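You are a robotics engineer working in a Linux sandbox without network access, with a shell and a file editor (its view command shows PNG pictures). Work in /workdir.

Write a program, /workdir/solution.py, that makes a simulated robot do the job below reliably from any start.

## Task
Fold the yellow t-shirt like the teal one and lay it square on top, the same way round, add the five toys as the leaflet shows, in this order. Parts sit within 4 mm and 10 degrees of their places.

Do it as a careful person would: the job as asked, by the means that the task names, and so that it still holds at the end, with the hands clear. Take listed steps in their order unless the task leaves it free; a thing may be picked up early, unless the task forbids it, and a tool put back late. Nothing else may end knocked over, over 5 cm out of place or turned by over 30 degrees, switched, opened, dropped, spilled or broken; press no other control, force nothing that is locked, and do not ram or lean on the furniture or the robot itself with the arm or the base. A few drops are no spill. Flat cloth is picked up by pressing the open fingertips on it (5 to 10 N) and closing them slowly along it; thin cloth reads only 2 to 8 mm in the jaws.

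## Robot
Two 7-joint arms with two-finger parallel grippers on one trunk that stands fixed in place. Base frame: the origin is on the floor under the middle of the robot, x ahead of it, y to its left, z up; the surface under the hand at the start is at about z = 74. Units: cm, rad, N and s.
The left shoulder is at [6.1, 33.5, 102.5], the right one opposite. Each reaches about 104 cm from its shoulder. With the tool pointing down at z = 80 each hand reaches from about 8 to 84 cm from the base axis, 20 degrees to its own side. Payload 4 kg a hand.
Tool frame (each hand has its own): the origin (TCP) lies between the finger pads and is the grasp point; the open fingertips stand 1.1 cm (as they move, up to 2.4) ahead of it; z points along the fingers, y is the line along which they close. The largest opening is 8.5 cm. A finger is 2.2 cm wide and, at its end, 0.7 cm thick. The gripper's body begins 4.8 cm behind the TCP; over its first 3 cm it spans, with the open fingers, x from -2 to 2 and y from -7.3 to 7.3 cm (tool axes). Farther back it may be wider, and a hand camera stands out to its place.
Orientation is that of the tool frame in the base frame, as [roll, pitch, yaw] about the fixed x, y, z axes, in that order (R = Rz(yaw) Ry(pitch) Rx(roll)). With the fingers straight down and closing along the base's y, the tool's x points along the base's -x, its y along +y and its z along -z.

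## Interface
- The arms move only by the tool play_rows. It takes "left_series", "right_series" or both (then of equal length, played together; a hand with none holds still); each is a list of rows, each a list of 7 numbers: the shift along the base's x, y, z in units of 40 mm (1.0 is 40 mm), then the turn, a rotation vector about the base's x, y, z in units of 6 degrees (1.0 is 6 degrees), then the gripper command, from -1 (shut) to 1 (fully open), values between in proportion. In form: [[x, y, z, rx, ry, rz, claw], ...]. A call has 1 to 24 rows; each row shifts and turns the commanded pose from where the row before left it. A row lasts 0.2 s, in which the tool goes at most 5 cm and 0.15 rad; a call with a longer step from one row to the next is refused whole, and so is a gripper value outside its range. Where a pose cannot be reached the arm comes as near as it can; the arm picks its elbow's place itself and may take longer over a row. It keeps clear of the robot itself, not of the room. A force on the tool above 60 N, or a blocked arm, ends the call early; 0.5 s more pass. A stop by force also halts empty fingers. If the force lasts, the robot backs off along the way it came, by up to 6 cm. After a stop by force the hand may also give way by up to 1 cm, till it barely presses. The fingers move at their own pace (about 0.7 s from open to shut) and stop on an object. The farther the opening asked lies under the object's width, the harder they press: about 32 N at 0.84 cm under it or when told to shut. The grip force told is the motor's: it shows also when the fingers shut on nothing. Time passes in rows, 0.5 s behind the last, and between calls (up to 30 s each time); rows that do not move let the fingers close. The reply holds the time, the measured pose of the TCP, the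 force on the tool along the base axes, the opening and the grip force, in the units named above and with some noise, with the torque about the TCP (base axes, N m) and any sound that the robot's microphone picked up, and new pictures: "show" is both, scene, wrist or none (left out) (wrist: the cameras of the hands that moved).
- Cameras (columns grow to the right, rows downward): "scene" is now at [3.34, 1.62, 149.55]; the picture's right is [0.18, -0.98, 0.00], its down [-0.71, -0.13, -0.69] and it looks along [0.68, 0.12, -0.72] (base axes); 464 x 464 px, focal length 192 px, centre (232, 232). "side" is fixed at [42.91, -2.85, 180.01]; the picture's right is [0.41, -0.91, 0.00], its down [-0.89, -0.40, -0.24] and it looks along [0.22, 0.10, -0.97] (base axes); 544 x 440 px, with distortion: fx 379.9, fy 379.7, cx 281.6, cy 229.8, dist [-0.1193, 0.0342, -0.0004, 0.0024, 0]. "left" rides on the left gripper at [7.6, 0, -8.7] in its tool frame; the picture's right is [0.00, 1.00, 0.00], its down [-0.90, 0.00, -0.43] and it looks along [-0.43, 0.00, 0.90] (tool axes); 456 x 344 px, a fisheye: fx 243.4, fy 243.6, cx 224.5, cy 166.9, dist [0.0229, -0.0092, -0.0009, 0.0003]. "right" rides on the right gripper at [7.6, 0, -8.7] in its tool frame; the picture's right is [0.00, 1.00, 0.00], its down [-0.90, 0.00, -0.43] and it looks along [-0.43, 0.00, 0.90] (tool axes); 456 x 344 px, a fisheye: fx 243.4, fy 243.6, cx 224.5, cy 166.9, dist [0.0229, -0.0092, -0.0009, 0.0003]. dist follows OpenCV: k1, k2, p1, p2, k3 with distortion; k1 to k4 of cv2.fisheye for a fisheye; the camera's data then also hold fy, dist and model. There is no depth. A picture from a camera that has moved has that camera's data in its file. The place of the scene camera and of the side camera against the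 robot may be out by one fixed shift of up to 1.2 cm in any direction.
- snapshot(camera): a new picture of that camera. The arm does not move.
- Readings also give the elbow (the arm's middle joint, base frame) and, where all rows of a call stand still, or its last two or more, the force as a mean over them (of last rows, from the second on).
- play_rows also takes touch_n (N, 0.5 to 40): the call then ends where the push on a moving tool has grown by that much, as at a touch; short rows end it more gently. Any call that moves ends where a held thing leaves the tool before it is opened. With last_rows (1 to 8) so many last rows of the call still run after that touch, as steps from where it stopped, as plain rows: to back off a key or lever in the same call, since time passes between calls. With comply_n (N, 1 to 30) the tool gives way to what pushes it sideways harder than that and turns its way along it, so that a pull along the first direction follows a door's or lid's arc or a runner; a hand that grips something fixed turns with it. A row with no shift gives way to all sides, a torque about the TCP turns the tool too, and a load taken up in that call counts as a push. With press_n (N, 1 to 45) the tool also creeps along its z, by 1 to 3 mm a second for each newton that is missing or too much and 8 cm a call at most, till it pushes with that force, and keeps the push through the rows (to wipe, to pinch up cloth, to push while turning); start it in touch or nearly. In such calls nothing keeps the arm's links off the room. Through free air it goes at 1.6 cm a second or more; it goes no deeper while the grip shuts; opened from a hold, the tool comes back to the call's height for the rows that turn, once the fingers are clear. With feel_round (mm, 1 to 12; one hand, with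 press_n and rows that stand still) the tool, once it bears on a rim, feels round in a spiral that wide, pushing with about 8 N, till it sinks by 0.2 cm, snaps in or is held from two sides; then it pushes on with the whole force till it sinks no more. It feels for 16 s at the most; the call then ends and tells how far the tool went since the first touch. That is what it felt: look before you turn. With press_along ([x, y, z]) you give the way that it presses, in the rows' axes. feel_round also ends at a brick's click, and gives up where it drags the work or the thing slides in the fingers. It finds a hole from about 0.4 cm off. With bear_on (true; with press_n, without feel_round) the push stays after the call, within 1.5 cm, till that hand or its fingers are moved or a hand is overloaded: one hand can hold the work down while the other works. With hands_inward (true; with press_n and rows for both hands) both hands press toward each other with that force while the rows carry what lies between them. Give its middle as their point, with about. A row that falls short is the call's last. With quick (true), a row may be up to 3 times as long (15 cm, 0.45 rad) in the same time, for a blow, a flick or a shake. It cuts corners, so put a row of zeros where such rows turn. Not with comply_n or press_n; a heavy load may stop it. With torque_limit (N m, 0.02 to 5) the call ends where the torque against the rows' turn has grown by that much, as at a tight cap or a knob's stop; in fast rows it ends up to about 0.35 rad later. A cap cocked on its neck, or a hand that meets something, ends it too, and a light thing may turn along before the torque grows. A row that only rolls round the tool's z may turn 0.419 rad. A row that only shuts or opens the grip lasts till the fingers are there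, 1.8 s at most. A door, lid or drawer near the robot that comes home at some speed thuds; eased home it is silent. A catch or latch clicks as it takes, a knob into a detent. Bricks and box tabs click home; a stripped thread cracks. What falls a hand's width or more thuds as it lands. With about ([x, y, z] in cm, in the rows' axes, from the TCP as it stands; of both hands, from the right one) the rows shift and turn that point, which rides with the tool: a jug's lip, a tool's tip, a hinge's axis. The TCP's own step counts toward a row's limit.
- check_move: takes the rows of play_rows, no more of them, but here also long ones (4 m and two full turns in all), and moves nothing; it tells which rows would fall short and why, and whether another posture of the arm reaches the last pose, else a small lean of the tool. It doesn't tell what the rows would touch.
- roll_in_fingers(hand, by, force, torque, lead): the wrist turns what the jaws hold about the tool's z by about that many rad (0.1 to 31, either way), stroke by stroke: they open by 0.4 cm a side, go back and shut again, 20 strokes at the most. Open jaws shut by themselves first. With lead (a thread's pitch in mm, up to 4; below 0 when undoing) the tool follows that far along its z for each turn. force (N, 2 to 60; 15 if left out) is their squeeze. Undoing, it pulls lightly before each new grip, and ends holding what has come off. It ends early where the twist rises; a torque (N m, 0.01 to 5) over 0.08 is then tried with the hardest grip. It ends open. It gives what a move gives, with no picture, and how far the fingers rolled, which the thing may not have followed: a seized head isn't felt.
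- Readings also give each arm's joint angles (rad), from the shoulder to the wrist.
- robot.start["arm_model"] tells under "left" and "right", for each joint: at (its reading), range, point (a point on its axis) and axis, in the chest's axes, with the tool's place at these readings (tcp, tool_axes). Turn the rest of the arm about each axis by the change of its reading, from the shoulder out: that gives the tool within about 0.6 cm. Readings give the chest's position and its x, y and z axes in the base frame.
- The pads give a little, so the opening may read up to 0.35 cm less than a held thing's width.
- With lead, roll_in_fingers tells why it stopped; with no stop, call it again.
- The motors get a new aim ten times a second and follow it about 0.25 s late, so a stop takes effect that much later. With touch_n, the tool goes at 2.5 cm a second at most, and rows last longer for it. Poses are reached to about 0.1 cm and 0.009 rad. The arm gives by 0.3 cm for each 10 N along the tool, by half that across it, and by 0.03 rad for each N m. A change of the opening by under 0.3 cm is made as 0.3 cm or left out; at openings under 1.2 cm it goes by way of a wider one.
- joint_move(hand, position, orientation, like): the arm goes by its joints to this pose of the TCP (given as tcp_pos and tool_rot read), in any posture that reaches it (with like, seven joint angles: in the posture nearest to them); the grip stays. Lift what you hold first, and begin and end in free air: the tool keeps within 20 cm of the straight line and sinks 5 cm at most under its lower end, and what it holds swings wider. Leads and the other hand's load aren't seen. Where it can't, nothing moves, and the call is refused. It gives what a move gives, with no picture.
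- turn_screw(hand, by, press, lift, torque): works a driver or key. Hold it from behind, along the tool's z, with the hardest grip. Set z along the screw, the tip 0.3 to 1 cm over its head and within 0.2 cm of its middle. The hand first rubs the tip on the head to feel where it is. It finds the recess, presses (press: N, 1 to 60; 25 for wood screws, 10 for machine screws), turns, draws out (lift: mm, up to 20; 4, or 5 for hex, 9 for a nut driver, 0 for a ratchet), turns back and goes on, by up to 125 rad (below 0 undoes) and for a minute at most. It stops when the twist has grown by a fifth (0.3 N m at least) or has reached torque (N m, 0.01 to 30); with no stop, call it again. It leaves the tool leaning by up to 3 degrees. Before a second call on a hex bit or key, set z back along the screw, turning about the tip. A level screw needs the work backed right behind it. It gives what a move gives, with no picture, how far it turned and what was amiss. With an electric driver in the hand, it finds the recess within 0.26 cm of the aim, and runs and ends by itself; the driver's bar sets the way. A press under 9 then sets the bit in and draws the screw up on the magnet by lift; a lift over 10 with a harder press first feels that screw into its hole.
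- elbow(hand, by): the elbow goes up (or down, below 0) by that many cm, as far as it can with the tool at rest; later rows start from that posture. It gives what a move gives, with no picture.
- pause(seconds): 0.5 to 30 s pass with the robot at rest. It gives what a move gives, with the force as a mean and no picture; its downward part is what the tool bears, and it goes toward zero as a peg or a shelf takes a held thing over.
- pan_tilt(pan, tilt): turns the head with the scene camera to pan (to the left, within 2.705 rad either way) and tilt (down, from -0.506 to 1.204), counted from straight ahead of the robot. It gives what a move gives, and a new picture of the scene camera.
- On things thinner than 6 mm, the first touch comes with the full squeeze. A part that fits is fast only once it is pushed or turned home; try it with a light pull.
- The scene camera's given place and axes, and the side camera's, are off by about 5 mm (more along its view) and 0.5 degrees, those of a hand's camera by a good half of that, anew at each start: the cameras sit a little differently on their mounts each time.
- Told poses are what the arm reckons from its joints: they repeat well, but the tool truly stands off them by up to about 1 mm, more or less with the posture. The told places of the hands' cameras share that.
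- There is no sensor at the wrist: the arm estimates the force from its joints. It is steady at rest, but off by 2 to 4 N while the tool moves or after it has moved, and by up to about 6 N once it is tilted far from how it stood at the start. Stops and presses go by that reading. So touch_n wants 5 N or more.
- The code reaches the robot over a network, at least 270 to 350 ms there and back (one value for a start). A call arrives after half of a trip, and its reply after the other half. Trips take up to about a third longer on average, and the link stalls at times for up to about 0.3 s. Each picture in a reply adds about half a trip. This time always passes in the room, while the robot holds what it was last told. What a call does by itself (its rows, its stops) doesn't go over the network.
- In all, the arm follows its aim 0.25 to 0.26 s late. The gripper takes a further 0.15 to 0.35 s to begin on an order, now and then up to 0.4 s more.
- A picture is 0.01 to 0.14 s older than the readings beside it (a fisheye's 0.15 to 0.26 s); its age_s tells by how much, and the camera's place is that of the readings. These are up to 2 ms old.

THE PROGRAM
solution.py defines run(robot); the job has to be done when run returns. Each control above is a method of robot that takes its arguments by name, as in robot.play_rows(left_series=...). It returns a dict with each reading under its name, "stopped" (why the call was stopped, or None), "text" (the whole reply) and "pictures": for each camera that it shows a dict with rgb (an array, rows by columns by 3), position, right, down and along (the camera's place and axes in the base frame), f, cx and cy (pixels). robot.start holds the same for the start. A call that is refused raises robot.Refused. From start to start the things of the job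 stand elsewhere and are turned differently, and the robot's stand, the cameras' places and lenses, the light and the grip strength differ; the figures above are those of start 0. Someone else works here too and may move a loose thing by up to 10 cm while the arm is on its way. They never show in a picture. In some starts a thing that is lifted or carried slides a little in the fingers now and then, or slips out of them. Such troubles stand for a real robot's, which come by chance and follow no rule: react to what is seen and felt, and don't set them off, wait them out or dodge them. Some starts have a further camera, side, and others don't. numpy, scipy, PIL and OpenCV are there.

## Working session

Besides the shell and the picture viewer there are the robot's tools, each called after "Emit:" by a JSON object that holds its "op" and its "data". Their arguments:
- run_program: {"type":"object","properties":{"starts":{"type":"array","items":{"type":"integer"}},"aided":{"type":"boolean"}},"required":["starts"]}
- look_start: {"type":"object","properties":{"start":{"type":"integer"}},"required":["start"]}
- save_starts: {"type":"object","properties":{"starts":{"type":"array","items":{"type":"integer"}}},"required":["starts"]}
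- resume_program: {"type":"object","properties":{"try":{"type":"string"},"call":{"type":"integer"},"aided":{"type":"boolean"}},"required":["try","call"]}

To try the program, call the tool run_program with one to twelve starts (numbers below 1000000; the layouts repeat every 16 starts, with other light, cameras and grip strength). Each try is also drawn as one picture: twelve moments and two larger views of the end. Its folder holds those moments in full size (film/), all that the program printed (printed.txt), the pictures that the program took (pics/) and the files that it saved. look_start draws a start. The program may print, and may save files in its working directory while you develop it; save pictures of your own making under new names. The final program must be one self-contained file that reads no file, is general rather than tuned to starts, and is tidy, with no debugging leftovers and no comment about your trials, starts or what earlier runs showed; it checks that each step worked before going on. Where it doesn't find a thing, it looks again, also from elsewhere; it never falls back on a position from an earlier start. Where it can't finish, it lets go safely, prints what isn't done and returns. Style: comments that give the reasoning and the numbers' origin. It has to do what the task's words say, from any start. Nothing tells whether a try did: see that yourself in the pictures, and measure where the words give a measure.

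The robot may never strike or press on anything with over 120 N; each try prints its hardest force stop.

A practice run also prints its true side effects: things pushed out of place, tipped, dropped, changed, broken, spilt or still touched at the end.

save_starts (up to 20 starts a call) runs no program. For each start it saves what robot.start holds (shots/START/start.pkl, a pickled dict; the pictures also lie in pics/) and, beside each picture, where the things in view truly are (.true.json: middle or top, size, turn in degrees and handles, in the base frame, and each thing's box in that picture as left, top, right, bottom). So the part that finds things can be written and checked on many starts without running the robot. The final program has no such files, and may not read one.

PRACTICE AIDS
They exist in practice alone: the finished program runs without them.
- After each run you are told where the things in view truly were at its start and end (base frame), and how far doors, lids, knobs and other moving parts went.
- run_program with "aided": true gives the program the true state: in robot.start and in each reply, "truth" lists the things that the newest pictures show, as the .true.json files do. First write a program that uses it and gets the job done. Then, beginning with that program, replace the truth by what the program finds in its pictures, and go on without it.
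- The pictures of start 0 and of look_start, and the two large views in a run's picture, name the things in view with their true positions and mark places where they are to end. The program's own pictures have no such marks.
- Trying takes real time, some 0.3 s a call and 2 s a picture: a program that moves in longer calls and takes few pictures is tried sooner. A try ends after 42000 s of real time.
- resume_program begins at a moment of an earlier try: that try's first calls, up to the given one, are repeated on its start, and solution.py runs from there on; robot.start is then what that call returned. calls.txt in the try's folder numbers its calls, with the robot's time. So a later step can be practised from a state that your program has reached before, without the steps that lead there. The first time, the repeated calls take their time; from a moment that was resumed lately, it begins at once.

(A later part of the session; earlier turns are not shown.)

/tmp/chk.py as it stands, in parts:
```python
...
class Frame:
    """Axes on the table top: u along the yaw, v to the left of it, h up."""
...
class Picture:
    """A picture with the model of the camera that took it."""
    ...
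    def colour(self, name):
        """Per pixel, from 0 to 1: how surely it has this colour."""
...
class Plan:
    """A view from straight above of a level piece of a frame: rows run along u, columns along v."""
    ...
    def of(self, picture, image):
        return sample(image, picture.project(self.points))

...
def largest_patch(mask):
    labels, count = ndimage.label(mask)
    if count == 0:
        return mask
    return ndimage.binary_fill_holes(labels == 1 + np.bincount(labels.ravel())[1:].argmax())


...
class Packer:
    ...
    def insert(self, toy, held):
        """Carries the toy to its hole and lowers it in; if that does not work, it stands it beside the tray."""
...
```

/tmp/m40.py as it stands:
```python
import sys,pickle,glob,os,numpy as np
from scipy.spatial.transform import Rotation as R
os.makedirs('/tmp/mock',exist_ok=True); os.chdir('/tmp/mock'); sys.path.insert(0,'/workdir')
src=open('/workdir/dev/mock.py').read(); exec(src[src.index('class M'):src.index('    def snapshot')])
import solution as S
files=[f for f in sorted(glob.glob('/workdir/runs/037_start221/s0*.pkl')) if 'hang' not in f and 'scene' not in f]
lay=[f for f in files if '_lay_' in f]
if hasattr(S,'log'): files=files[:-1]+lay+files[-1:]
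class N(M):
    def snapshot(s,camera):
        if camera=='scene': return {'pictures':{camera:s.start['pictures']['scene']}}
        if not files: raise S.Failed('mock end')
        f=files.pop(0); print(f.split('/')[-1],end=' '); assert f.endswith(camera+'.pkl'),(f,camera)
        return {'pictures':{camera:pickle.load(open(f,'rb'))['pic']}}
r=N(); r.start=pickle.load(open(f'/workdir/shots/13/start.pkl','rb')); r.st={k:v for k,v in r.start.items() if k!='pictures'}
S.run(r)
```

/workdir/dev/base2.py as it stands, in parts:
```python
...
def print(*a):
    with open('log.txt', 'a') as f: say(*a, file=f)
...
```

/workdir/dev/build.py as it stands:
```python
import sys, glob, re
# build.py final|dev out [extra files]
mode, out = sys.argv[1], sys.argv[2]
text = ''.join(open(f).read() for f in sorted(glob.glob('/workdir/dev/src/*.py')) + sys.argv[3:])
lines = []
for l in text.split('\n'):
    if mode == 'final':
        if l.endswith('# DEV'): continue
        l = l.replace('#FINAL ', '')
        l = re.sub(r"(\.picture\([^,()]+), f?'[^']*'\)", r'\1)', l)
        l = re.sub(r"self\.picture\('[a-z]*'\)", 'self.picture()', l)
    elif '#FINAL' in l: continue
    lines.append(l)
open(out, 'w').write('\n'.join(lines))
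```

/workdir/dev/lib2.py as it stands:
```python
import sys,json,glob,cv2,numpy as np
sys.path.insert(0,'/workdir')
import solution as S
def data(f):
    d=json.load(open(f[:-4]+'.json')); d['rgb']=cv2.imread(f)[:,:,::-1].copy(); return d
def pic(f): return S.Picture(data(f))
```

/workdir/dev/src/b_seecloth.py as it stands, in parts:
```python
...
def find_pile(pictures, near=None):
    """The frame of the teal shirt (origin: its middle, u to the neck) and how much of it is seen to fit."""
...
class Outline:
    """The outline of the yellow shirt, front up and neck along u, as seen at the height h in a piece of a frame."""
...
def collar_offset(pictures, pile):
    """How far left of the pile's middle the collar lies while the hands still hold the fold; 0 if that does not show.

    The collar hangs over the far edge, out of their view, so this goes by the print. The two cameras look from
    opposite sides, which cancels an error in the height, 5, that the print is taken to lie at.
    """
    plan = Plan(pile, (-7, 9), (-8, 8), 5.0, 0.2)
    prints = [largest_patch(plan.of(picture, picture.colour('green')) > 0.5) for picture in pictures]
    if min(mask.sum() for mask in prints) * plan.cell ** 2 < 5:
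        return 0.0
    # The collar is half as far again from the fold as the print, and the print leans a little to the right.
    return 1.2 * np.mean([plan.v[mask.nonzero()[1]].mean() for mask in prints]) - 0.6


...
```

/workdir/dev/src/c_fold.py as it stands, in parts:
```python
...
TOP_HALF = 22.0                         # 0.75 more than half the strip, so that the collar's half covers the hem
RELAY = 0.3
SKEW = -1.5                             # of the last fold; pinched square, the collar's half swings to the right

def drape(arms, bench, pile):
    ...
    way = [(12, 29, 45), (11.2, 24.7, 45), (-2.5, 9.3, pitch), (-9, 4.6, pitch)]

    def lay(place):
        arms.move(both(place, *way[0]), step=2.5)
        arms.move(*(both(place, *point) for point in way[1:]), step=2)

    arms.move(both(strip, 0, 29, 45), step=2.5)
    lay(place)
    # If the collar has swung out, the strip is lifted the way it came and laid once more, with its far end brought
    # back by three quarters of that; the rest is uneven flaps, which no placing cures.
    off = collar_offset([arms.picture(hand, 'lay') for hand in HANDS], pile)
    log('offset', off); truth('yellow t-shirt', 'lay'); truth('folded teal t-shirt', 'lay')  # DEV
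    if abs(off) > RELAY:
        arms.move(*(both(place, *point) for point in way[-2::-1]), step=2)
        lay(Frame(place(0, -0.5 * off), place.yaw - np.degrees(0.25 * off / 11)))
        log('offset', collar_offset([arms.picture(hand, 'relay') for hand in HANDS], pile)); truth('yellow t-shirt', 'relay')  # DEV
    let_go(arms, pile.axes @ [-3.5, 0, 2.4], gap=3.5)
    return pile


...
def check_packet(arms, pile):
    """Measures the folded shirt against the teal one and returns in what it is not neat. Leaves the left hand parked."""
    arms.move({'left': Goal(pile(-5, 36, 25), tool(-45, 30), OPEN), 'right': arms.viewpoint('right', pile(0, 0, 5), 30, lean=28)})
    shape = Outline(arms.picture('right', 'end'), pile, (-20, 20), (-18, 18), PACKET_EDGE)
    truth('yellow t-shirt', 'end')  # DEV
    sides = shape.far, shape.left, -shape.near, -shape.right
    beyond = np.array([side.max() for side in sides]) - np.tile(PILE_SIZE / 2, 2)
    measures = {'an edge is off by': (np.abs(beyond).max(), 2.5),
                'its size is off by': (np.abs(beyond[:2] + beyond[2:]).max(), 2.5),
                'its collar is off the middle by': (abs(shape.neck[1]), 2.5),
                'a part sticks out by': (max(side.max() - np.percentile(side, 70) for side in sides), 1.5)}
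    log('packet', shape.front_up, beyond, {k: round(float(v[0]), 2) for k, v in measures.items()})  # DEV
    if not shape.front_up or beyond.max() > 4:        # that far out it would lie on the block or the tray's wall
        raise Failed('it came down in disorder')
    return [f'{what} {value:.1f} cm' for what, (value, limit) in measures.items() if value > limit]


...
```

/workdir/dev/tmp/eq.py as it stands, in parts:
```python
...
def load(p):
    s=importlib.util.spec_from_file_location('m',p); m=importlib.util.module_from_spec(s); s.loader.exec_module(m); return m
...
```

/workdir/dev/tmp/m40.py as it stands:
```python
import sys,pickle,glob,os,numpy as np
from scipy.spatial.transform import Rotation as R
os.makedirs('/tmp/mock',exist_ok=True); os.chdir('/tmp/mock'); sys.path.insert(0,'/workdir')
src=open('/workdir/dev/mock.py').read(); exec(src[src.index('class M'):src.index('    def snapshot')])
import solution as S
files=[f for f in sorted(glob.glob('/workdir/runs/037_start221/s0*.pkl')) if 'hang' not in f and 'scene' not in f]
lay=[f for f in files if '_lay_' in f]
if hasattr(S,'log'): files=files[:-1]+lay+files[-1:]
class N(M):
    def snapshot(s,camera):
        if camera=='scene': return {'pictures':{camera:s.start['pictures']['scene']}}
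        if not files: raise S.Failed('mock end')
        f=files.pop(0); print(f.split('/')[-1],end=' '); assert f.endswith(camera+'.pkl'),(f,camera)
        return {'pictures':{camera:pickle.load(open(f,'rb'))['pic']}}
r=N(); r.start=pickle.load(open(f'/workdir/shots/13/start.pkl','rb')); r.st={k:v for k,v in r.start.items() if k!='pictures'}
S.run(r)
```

```bash
cd /workdir; for d in runs/040_*; do echo -n "${d##*start} "; grep -E "^offset|TRUTH (lay|relay|end) yellow|^packet" $d/log.txt | sed -E "s/.*TRUTH (\w+) yellow.*'neck': (\[[^]]*\]).*/\1 \2/; s/'an edge is off by'/edge/; s/'its size is off by'/size/; s/'its collar is off the middle by'/collar/; s/'a part sticks out by'/out/" | tr '\n' ' '; echo; done; python3 dev/stage2.py 040 end 4; python3 dev/shear.py 040 | cut -c1-200
```

```text
221 offset -0.89 lay [60.5, 1.2, 76.6] offset -0.37 relay [60.8, 2.0, 76.6] end [60.8, 1.8, 76.6] packet True [ 0.75 -0.65 -0.65 -0.05] {edge: 0.75, size: 0.7, collar: 1.2, out: 1.0} 
275 offset 0.83 lay [65.1, -1.6, 76.6] offset 0.16 relay [65.1, -2.4, 76.6] end [65.2, -2.5, 76.6] packet True [0.55 0.75 0.75 0.75] {edge: 0.75, size: 1.5, collar: 0.2, out: 1.52} 
285 offset 1.02 lay [59.4, 3.2, 76.6] offset 0.33 relay [59.4, 2.3, 76.6] end [59.5, 2.4, 76.6] packet True [-0.65 -0.05  0.35  1.15] {edge: 1.15, size: 1.1, collar: 0.2, out: 1.2} 
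286 offset 0.07 lay [61.3, -12.6, 76.6] end [61.4, -12.8, 76.5] packet True [ 0.55 -0.25 -0.25 -0.45] {edge: 0.55, size: 0.7, collar: 0.2, out: 0.8} 
289 offset -0.95 lay [66.3, -3.4, 76.6] offset -0.55 relay [66.3, -2.8, 76.6] end [66.3, -2.9, 76.6] packet True [0.75 0.75 0.55 0.95] {edge: 0.95, size: 1.7, collar: 0.6, out: 1.2} 
293 offset 1.65 lay [71.1, -10.0, 76.6] offset 0.4 relay [71.1, -11.7, 76.6] end [71.2, -11.7, 76.6] packet True [ 0.75 -0.05 -0.45  0.55] {edge: 0.75, size: 0.5, collar: 0.4, out: 1.2} 
297 offset -0.83 lay [70.7, -7.6, 76.6] offset -0.19 relay [70.9, -6.8, 76.6] end [71.1, -6.9, 76.6] packet True [0.95 0.95 0.35 0.15] {edge: 0.95, size: 1.3, collar: 0.4, out: 1.4} 
299 offset -0.8 lay [75.8, -17.2, 76.6] offset -0.44 relay [75.6, -17.4, 76.6] end [75.6, -17.7, 76.6] packet True [ 0.35 -0.05  0.15  0.35] {edge: 0.35, size: 0.5, collar: 0.6, out: 1.2} 
300 offset -1.36 lay [60.9, -4.0, 76.6] offset -0.59 relay [60.8, -3.2, 76.6] end [60.8, -3.3, 76.6] packet True [ 1.15  0.95  0.75 -0.25] {edge: 1.15, size: 1.9, collar: 0.8, out: 1.6} 
301 offset -1.75 lay [61.0, 0.7, 76.6] offset -0.98 relay [61.0, 1.6, 76.7] end [61.0, 1.7, 76.7] packet True [ 0.95  1.15 -0.25  0.35] {edge: 1.15, size: 1.5, collar: 0.8, out: 1.2} 
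302 offset -0.3 lay [60.1, -11.7, 76.6] end [60.1, -11.7, 76.6] packet True [-0.05  0.55 -0.25 -0.45] {edge: 0.55, size: 0.3, collar: 0.4, out: 1.2} 
317 offset 0.66 lay [61.5, 4.3, 76.4] offset 0.08 relay [61.1, 3.2, 76.6] end [61.1, 3.2, 76.6] packet True [ 0.75  0.55 -0.25 -0.45] {edge: 0.75, size: 0.5, collar: 0.2, out: 1.4} 
        f_righ  f_yaw  f_hem    yaw    off    wid  taper    hem   tips    cac   coff    len   Ecac  Eneck Eneck_     EL     ER  Enear   Emid    Ewn    Ewf     Eu   Erel
040  221    9.0    3.7   -4.7    4.7   -0.9   16.3   -0.2   -8.4   -3.7   -5.3   -0.7   42.3   -2.3   -1.0   10.8    3.1   -4.7    1.7   -0.1   15.7   17.9  -10.0   -0.8
040  275   10.2    1.8   -7.1    3.6   -0.4   16.4   -0.2   -6.8   -8.8   -6.7    1.0   42.2   -6.6   -0.0    9.3    3.6   -7.6    1.1    0.8   16.9   20.1  -11.8   -0.3
040  285    9.1    2.2   -5.3    2.7    0.2   16.4    0.8   -5.6   -3.8   -3.7    1.1   42.0   -3.9   -0.4    8.4    1.9   -4.8   -0.2   -0.3   17.2   19.1  -11.8    0.5
040  286    9.8    5.5   -3.2    6.4   -0.8   15.8    0.5   -8.8   -6.4   -5.7    0.1   41.4   -3.6   -0.4   10.3    3.1   -3.8    3.2   -0.2   15.8   17.7  -10.8   -0.3
040  289    9.7    2.8   -2.4    3.7   -0.8   16.3    1.1   -1.9   -1.6   -3.3   -0.5   41.5   -3.3   -1.0    9.9    5.5   -7.3   -0.2   -0.5   16.6   20.2  -12.0   -0.5
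040  293    9.8    2.3   -3.6    2.8    0.3   16.0    0.7   -5.3   -3.9   -2.6    0.7   41.6   -0.9    0.6   10.5    4.5   -6.3    1.0   -0.2   16.0   19.1  -10.4    0.8
040  297   10.1    1.5   -6.3    4.2   -1.1   15.9    0.8   -8.8   -6.3   -5.8   -0.2   42.0   -1.9    0.4   10.3    6.3   -4.6   -0.1    0.4   16.5   19.5  -11.6   -0.1
040  299    9.5    1.5   -4.6    2.2   -0.1   16.4   -0.2   -3.6   -3.3   -1.7   -0.4   42.0   -2.6   -0.8    9.6    3.4   -5.1    0.8   -0.4   16.6   19.0  -11.4   -0.2
040  300    9.1    4.0   -2.6    5.9   -0.8   15.9    0.4  -11.9   -4.8   -4.5   -0.3   42.2   -4.9   -1.0   10.1    3.6   -5.7    2.8    0.2   16.1   18.7  -11.6   -1.3
040  301    9.8    4.0   -0.4    5.5   -0.7   16.5   -0.2   -4.0   -2.4   -4.5   -0.5   42.3   -4.9   -0.6   10.2    4.1   -8.6    1.6    1.0   16.7   20.2  -10.8   -1.1
040  302   10.5    2.5   -4.2    3.5    0.1   15.9   -0.4   -6.4   -5.6   -3.5    0.0   41.5   -2.0    0.6    9.6    6.5   -1.5    0.9   -0.0   16.2   18.4  -11.0   -0.2
040  317    8.4    4.8   -3.3    5.0   -0.2   16.4    0.4   -6.0   -5.0   -6.1    0.2   41.1   -2.0    0.4   10.7    5.2   -4.1    2.2    0.6   16.5   19.1  -10.0   -0.4
mean        9.6    3.1   -4.0    4.2   -0.4   16.2    0.3   -6.4   -4.6   -4.5    0.0   41.9   -3.2   -0.3   10.0    4.2   -5.3    1.2    0.1   16.4   19.1  -11.1   -0.3
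sd          0.6    1.3    1.7    1.3    0.5    0.3    0.5    2.6    1.9    1.4    0.6    0.4    1.6    0.6    0.6    1.3    1.8    1.1    0.5    0.4    0.8    0.7    0.6
Ecac      -0.10  -0.09  -0.01  -0.28   0.25  -0.34   0.17   0.12   0.28   0.39  -0.18  -0.51   1.00   0.43   0.44   0.44   0.54  -0.19  -0.44  -0.45  -0.39   0.51   0.46
Eneck      0.34  -0.22  -0.33  -0.23   0.46  -0.27  -0.00  -0.02  -0.49  -0.16   0.53  -0.49   0.43   1.00   0.06   0.54   0.38  -0.15   0.29   0.02   0.02   0.25   0.59
Erel       0.21  -0.48  -0.46  -0.69   0.71  -0.08   0.35   0.29  -0.11   0.32   0.69  -0.39   0.46   0.59  -0.33  -0.01   0.23  -0.50  -0.40   0.22  -0.04  -0.03   1.00
```

View /workdir/view/end.png

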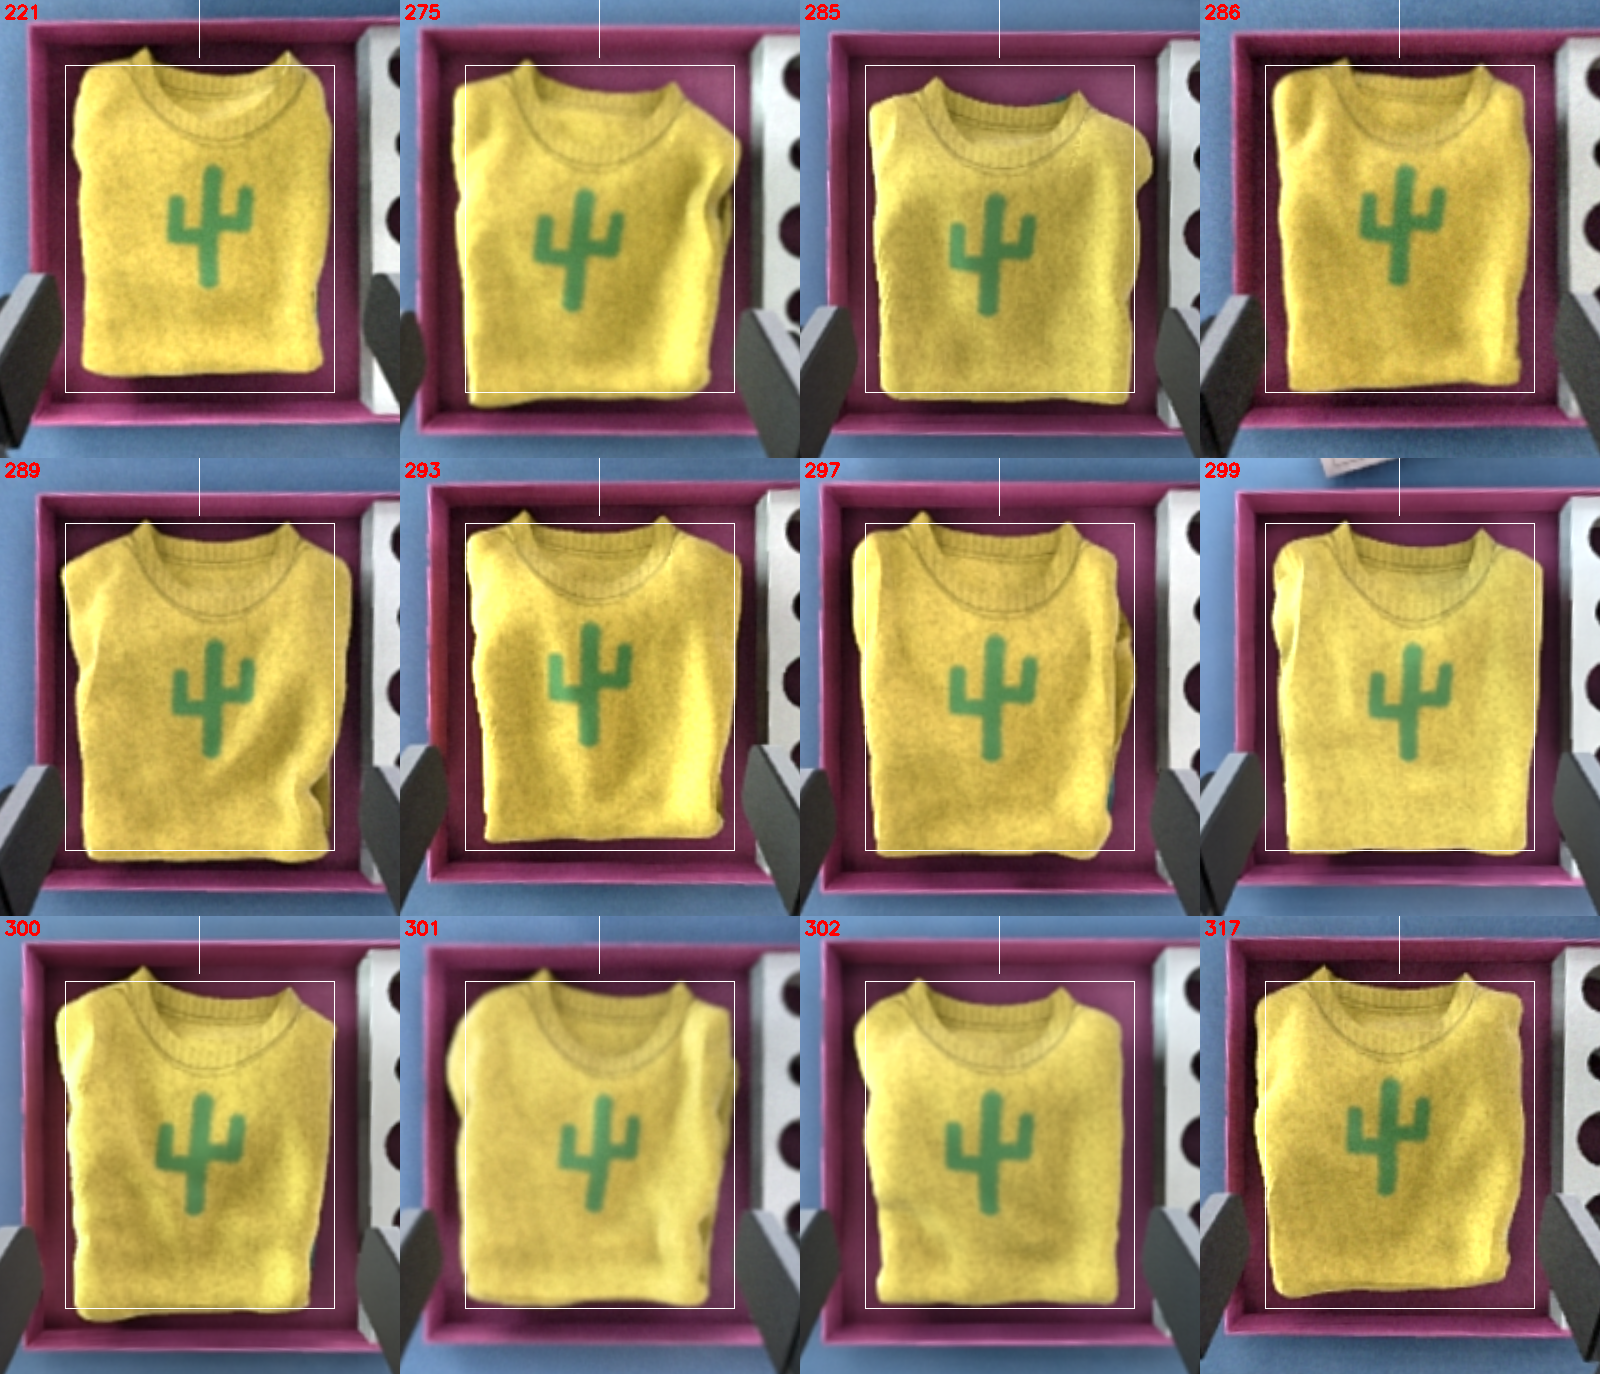

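```bash
cd /workdir; cat > /tmp/so.py <<'E'
import sys,re; sys.path.insert(0,'/workdir/dev')
from shear import *
for run in sys.argv[1:]:
  for d in sorted(glob.glob(f'/workdir/runs/{run}_*')):
    log=open(d+'/log.txt').read(); pl=re.findall(r"pile \[\s*([-\d.]+)\s+([-\d.]+)\s+[\d.]+\s*\] (\S+)",log)[-1]; pile=S.Frame((float(pl[0]),float(pl[1])),float(pl[2])); o=[]
    for f in sorted(glob.glob(d+'/s0*_end_*.pkl')):
        s=S.Outline(S.Picture(pickle.load(open(f,'rb'))['pic']),pile,(-20,20),(-18,18),4.5)
        w=lambda e,ax:f'{e.max()-np.percentile(e,70):3.1f}@{ax[e>e.max()-0.25].mean():5.1f}'
        m=np.zeros((0,2)); pts=np.float32(np.r_[np.c_[s.u,s.left],np.c_[s.u,s.right]]); (_,_),(a,b),ang=cv2.minAreaRect(pts)
        o.append(f'far {w(s.far,s.v)} L {w(s.left,s.u)} {s.left.max():4.1f} R {w(-s.right,s.u)} {s.right.min():5.1f} near {w(-s.near,s.v)} fill {s.area/a/b:.2f} ang {(ang+45)%90-45:4.1f} {min(a,b):.1f}x{max(a,b):.1f}')
    print(d[-12:],' | '.join(o))
E
python3 /tmp/so.py 037 039 040; cp /tmp/so.py dev/tmp/; python3 - <<'E'
import sys,glob,pickle,cv2,numpy as np; sys.path.insert(0,'/workdir'); import solution as S
for d in sorted(glob.glob('/workdir/runs/040_*'))[:6]:
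    p=S.Picture(pickle.load(open(sorted(glob.glob(d+'/s0*_pile_*.pkl'))[0],'rb'))['pic']); pile,_=S.find_pile([p]); pile,_=S.find_pile([p],pile)
    plan=S.Plan(pile,(-20,20),(-18,18),2.0,0.2); m=S.largest_patch(plan.of(p,p.colour('teal'))>0.5); c=m.any(0); r=m.any(1)
    far=plan.u[::-1][m[::-1].argmax(0)][c]; left=plan.v[::-1][m[:,::-1].argmax(1)][r]
    (_,_),(a,b),ang=cv2.minAreaRect(np.float32(np.argwhere(m))*0.2)
    print('teal far',round(far.max()-np.percentile(far,70),2),'left',round(left.max()-np.percentile(left,70),2),'fill',round(m.sum()*.04/a/b,2),round(a,1),round(b,1))
E
```

```text
037_start221 far 0.7@  2.5 L 0.4@  4.0  8.2 R 0.2@  2.8  -9.6 near 0.0@ -0.5 fill 0.91 ang  0.0 17.8x22.6
037_start285 far 1.6@  4.9 L 0.6@  6.3  9.4 R 0.2@  1.9  -9.6 near 0.0@  0.5 fill 0.86 ang  0.0 19.0x23.2
037_start289 far 1.2@  3.4 L 0.4@  6.9  8.8 R 0.4@  5.4 -10.0 near 0.0@  0.2 fill 0.90 ang  0.0 18.8x24.2
037_start291 far 1.0@  6.2 L 0.4@  7.4  9.4 R 0.6@  7.3  -9.8 near 0.4@ -3.2 fill 0.89 ang -1.1 19.2x22.8
037_start297 far 1.2@  4.1 L 0.4@  1.7  9.4 R 0.0@  1.3  -9.2 near 0.2@  2.8 fill 0.91 ang  0.0 18.6x23.6
037_start299 far 1.2@  4.6 L 0.4@  8.1  8.6 R 0.4@  5.4  -9.8 near 0.2@ -3.1 fill 0.89 ang  0.0 18.4x23.0
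037_start300 far 1.4@  4.6 L 0.8@  9.5  9.4 R 0.4@  7.3  -9.4 near 0.6@ -6.2 fill 0.86 ang -3.1 19.0x23.6
037_start301 far 1.1@  2.8 L 0.2@  0.8  8.6 R 0.6@  7.0  -9.6 near 0.8@ -6.3 fill 0.89 ang -4.5 18.0x23.5
037_start302 far 1.2@  3.9 L 0.6@  8.8  9.2 R 0.2@  2.3  -9.8 near 0.2@  1.8 fill 0.87 ang  0.0 19.0x23.2
037_start317 far 1.0@  5.4 L 0.6@  8.8 10.2 R 0.4@  6.2  -9.0 near 0.2@ -0.2 fill 0.89 ang  0.0 19.2x22.8
039_start221 far 1.0@  3.8 L 0.6@  8.7  8.8 R 0.2@  5.9  -8.8 near 0.4@  4.7 fill 0.88 ang  0.0 17.6x23.4
039_start275 far 1.4@  4.9 L 0.6@  7.0 10.0 R 0.8@  5.6  -9.8 near 0.2@  0.2 fill 0.85 ang  0.0 19.8x23.4
039_start285 far 1.6@  3.3 L 0.0@ -1.4  8.4 R 1.2@  5.0 -11.6 near 0.2@ -0.4 fill 0.85 ang  0.0 20.0x22.6
039_start286 far 1.2@  2.6 L 0.2@ -3.7  8.6 R 0.6@  5.8 -10.2 near 0.4@ -5.8 fill 0.88 ang -2.5 18.6x23.2
039_start289 far 1.0@  0.2 L 0.6@  8.7  9.4 R 0.6@  7.3 -10.6 near 0.0@ -0.6 fill 0.89 ang  0.0 20.0x23.8
039_start291 far 0.6@  1.0 L 0.4@  6.7  9.4 R 0.4@  5.4  -8.8 near 0.4@ -5.8 fill 0.92 ang  0.0 18.2x23.0
039_start297 far 1.2@  4.7 L 0.8@  6.5 10.4 R 0.2@  3.8  -9.6 near 0.4@  2.4 fill 0.88 ang  0.0 20.0x24.2
039_start299 far 1.2@ -4.4 L 0.8@  6.7  9.6 R 0.2@  5.0  -9.0 near 0.2@ -1.1 fill 0.88 ang  0.0 18.6x22.8
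039_start300 far 1.2@  4.8 L 0.8@  8.7  9.6 R 0.4@  3.7  -9.2 near 0.2@ -0.1 fill 0.87 ang  0.0 18.8x24.0
039_start301 far 1.6@  3.8 L 0.4@  7.3  9.4 R 0.6@  6.5  -9.2 near 0.4@ -4.2 fill 0.87 ang -2.0 18.7x23.5
039_start302 far 1.2@  2.2 L 0.2@  0.6  8.4 R 0.4@  0.1 -11.8 near 0.1@ -5.1 fill 0.86 ang  0.0 20.2x24.4
039_start317 far 0.5@  5.2 L 0.4@  9.1  9.0 R 0.4@  5.4  -9.4 near 0.2@ -0.4 fill 0.92 ang  0.0 18.4x22.4
040_start221 far 1.0@  3.8 L 0.4@  6.3  8.8 R 0.4@  3.5  -9.4 near 0.0@ -0.2 fill 0.90 ang  0.0 18.2x23.0
040_start275 far 1.5@  4.9 L 0.4@  7.1 10.2 R 0.8@  5.4 -10.2 near 0.6@  6.6 fill 0.83 ang  3.1 20.4x24.1
040_start285 far 1.2@  4.7 L 0.4@  7.5  9.4 R 1.0@  4.9 -10.6 near 0.2@ -0.7 fill 0.86 ang -1.5 20.1x22.5
040_start286 far 0.8@  4.5 L 0.4@  8.5  9.2 R 0.4@  2.9  -9.0 near 0.2@  3.9 fill 0.90 ang  2.0 18.1x23.2
040_start289 far 1.2@  4.3 L 1.1@  7.7 10.2 R 0.6@  5.9 -10.4 near 0.2@  0.6 fill 0.85 ang -0.9 20.7x24.0
040_start293 far 1.2@  5.4 L 0.4@  8.7  9.4 R 0.4@  6.0 -10.0 near 0.2@  3.2 fill 0.87 ang  1.4 19.4x23.2
040_start297 far 1.4@  5.5 L 0.6@  6.6 10.4 R 0.8@  1.1  -9.6 near 0.2@  1.2 fill 0.85 ang  0.0 20.0x24.2
040_start299 far 1.2@  4.3 L 0.4@  6.1  9.4 R 0.4@  5.6  -9.8 near 0.2@  0.7 fill 0.88 ang  0.0 19.2x23.4
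040_start300 far 1.6@  4.3 L 1.4@  7.9 10.4 R 0.2@  4.5  -9.2 near 0.6@  6.4 fill 0.83 ang  3.8 19.6x24.7
040_start301 far 1.2@  4.0 L 0.8@  5.4 10.6 R 0.4@  4.8  -9.8 near 0.2@  0.7 fill 0.85 ang  0.0 20.4x23.6
040_start302 far 1.2@  5.4 L 1.0@  7.2 10.0 R 0.2@  0.9  -9.0 near 0.0@ -0.2 fill 0.88 ang  0.0 19.0x22.6
040_start317 far 1.4@  5.2 L 0.2@  4.3 10.0 R 0.4@ -0.1  -9.0 near 0.6@  7.0 fill 0.88 ang  2.8 19.0x23.3
teal far 0.6 left 0.4 fill 0.92 18.0 21.6
teal far 0.8 left 0.2 fill 0.93 21.7 18.0
teal far 0.74 left 0.2 fill 0.93 17.8 21.4
teal far 0.6 left 0.2 fill 0.93 21.0 17.6
teal far 0.8 left 0.2 fill 0.93 21.2 17.6
teal far 0.6 left 0.2 fill 0.93 21.4 17.8
```

```bash
cd /workdir && python3 - <<'E'
p='dev/src/c_fold.py'
s=open(p).read()
s=s.replace("RELAY = 0.3\n","")
s=s.replace("""    # If the collar has swung out, the strip is lifted the way it came and laid once more, with its far end brought
    # back by three quarters of that; the rest is uneven flaps, which no placing cures.
""","""    # If the collar has swung out, the strip is lifted the way it came and laid once more: its far end comes back by
    # three quarters of the offset and its fold by one. That spreads the shoulders by 0.8, so a small offset is left.
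""")
s=s.replace("if abs(off) > RELAY:","if abs(off) > 1.5:")
s=s.replace("np.degrees(0.25 * off / 11)","np.degrees(0.5 * off / TOP_HALF)")
open(p,'w').write(s)
p='dev/src/b_seecloth.py'
s=open(p).read()
s=s.replace("""    # The collar is half as far again from the fold as the print, and the print leans a little to the right.
""","""    # Farther from the hands, the collar swings out a fifth more than the print; the print's lean adds 0.6 to the right.
""")
open(p,'w').write(s)
E
python3 dev/build.py final solution.py && cp solution.py dev/sol_041.py && python3 dev/lint.py solution.py | grep -v "unused local"; awk 'length>130' solution.py; grep -n -E "DEV|log\(|truth|pickle|open\(" solution.py; diff dev/sol_035.py solution.py; rm -f /tmp/mock/*; timeout 300 python3 /tmp/m40.py
```

```text
unused globals {'run'}
unused methods []
unread attrs set()
1114:        slopes = np.gradient(cv2.GaussianBlur(np.log(picture.rgb + 0.05), (0, 0), 1.5), axis=(0, 1))
404a405,418
> def collar_offset(pictures, pile):
>     """How far left of the pile's middle the collar lies while the hands still hold the fold; 0 if that does not show.
> 
>     The collar hangs over the far edge, out of their view, so this goes by the print. The two cameras look from
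>     opposite sides, which cancels an error in the height, 5, that the print is taken to lie at.
>     """
>     plan = Plan(pile, (-7, 9), (-8, 8), 5.0, 0.2)
>     prints = [largest_patch(plan.of(picture, picture.colour('green')) > 0.5) for picture in pictures]
>     if min(mask.sum() for mask in prints) * plan.cell ** 2 < 5:
>         return 0.0
>     # Farther from the hands, the collar swings out a fifth more than the print; the print's lean adds 0.6 to the right.
>     return 1.2 * np.mean([plan.v[mask.nonzero()[1]].mean() for mask in prints]) - 0.6
> 
> 
654,658c668
<     # At 29 the hanging ends, 24 long, pass over the tray's wall. They land on the pile's far edge, and the hands
<     # then go down on an arc round that edge to the near one.
<     place = Frame(pile(0, 0.2), pile.yaw)       # the strip trails a little to the right as it comes down
<     arms.move(both(strip, 0, 29, 45), step=2.5)
<     arms.move(both(place, 12, 29, 45), step=2.5)
---
>     place = Frame(pile(0, 0.4), pile.yaw + 1.5)     # the strip trails to the right as it comes down, 0.7 at the collar
663c673,688
<     arms.move(both(place, 11.2, 24.7, 45), both(place, -2.5, 9.3, pitch), both(place, -9, 4.6, pitch), step=2)
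---
>     # At 29 the hanging ends, 24 long, pass over the tray's wall. They land on the pile's far edge, and the hands
>     # then go down on an arc round that edge to the near one.
>     way = [(12, 29, 45), (11.2, 24.7, 45), (-2.5, 9.3, pitch), (-9, 4.6, pitch)]
> 
>     def lay(place):
>         arms.move(both(place, *way[0]), step=2.5)
>         arms.move(*(both(place, *point) for point in way[1:]), step=2)
> 
>     arms.move(both(strip, 0, 29, 45), step=2.5)
>     lay(place)
>     # If the collar has swung out, the strip is lifted the way it came and laid once more: its far end comes back by
>     # three quarters of the offset and its fold by one. That spreads the shoulders by 0.8, so a small offset is left.
>     off = collar_offset([arms.picture(hand) for hand in HANDS], pile)
>     if abs(off) > 1.5:
>         arms.move(*(both(place, *point) for point in way[-2::-1]), step=2)
>         lay(Frame(place(0, -0.5 * off), place.yaw - np.degrees(0.5 * off / TOP_HALF)))
s001_pile_right.pkl s002_bench_left.pkl s003_hover_left.pkl s004_hover_right.pkl s005_laid_left.pkl s006_bench_left.pkl s007_hover_left.pkl s008_hover_right.pkl s009_bench_left.pkl s010_pile_right.pkl s011_hover_left.pkl s012_hover_right.pkl s016_lay_left.pkl s017_lay_right.pkl s019_end_right.pkl The yellow shirt lies folded on the teal one.
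Not done: not all the toys are in (mock end).
```

```bash
cd /workdir && python3 - <<'E'
p='dev/src/c_fold.py'
s=open(p).read()
s=s.replace("""    # If the collar has swung out, the strip is lifted the way it came and laid once more: its far end comes back by
    # three quarters of the offset and its fold by one. That spreads the shoulders by 0.8, so a small offset is left.
""","""    # If the collar has swung out, the strip is lifted the way it came and laid once more, with the far end brought back
    # by 3/4 of the offset and the fold by 1/4. As that spreads the shoulders by 0.8, a small offset is left as it is.
""")
open(p,'w').write(s)
E
python3 dev/build.py final solution.py && cp solution.py dev/sol_041.py && awk 'length>130' solution.py; python3 -c "import solution"
```

```text
(no output)
```

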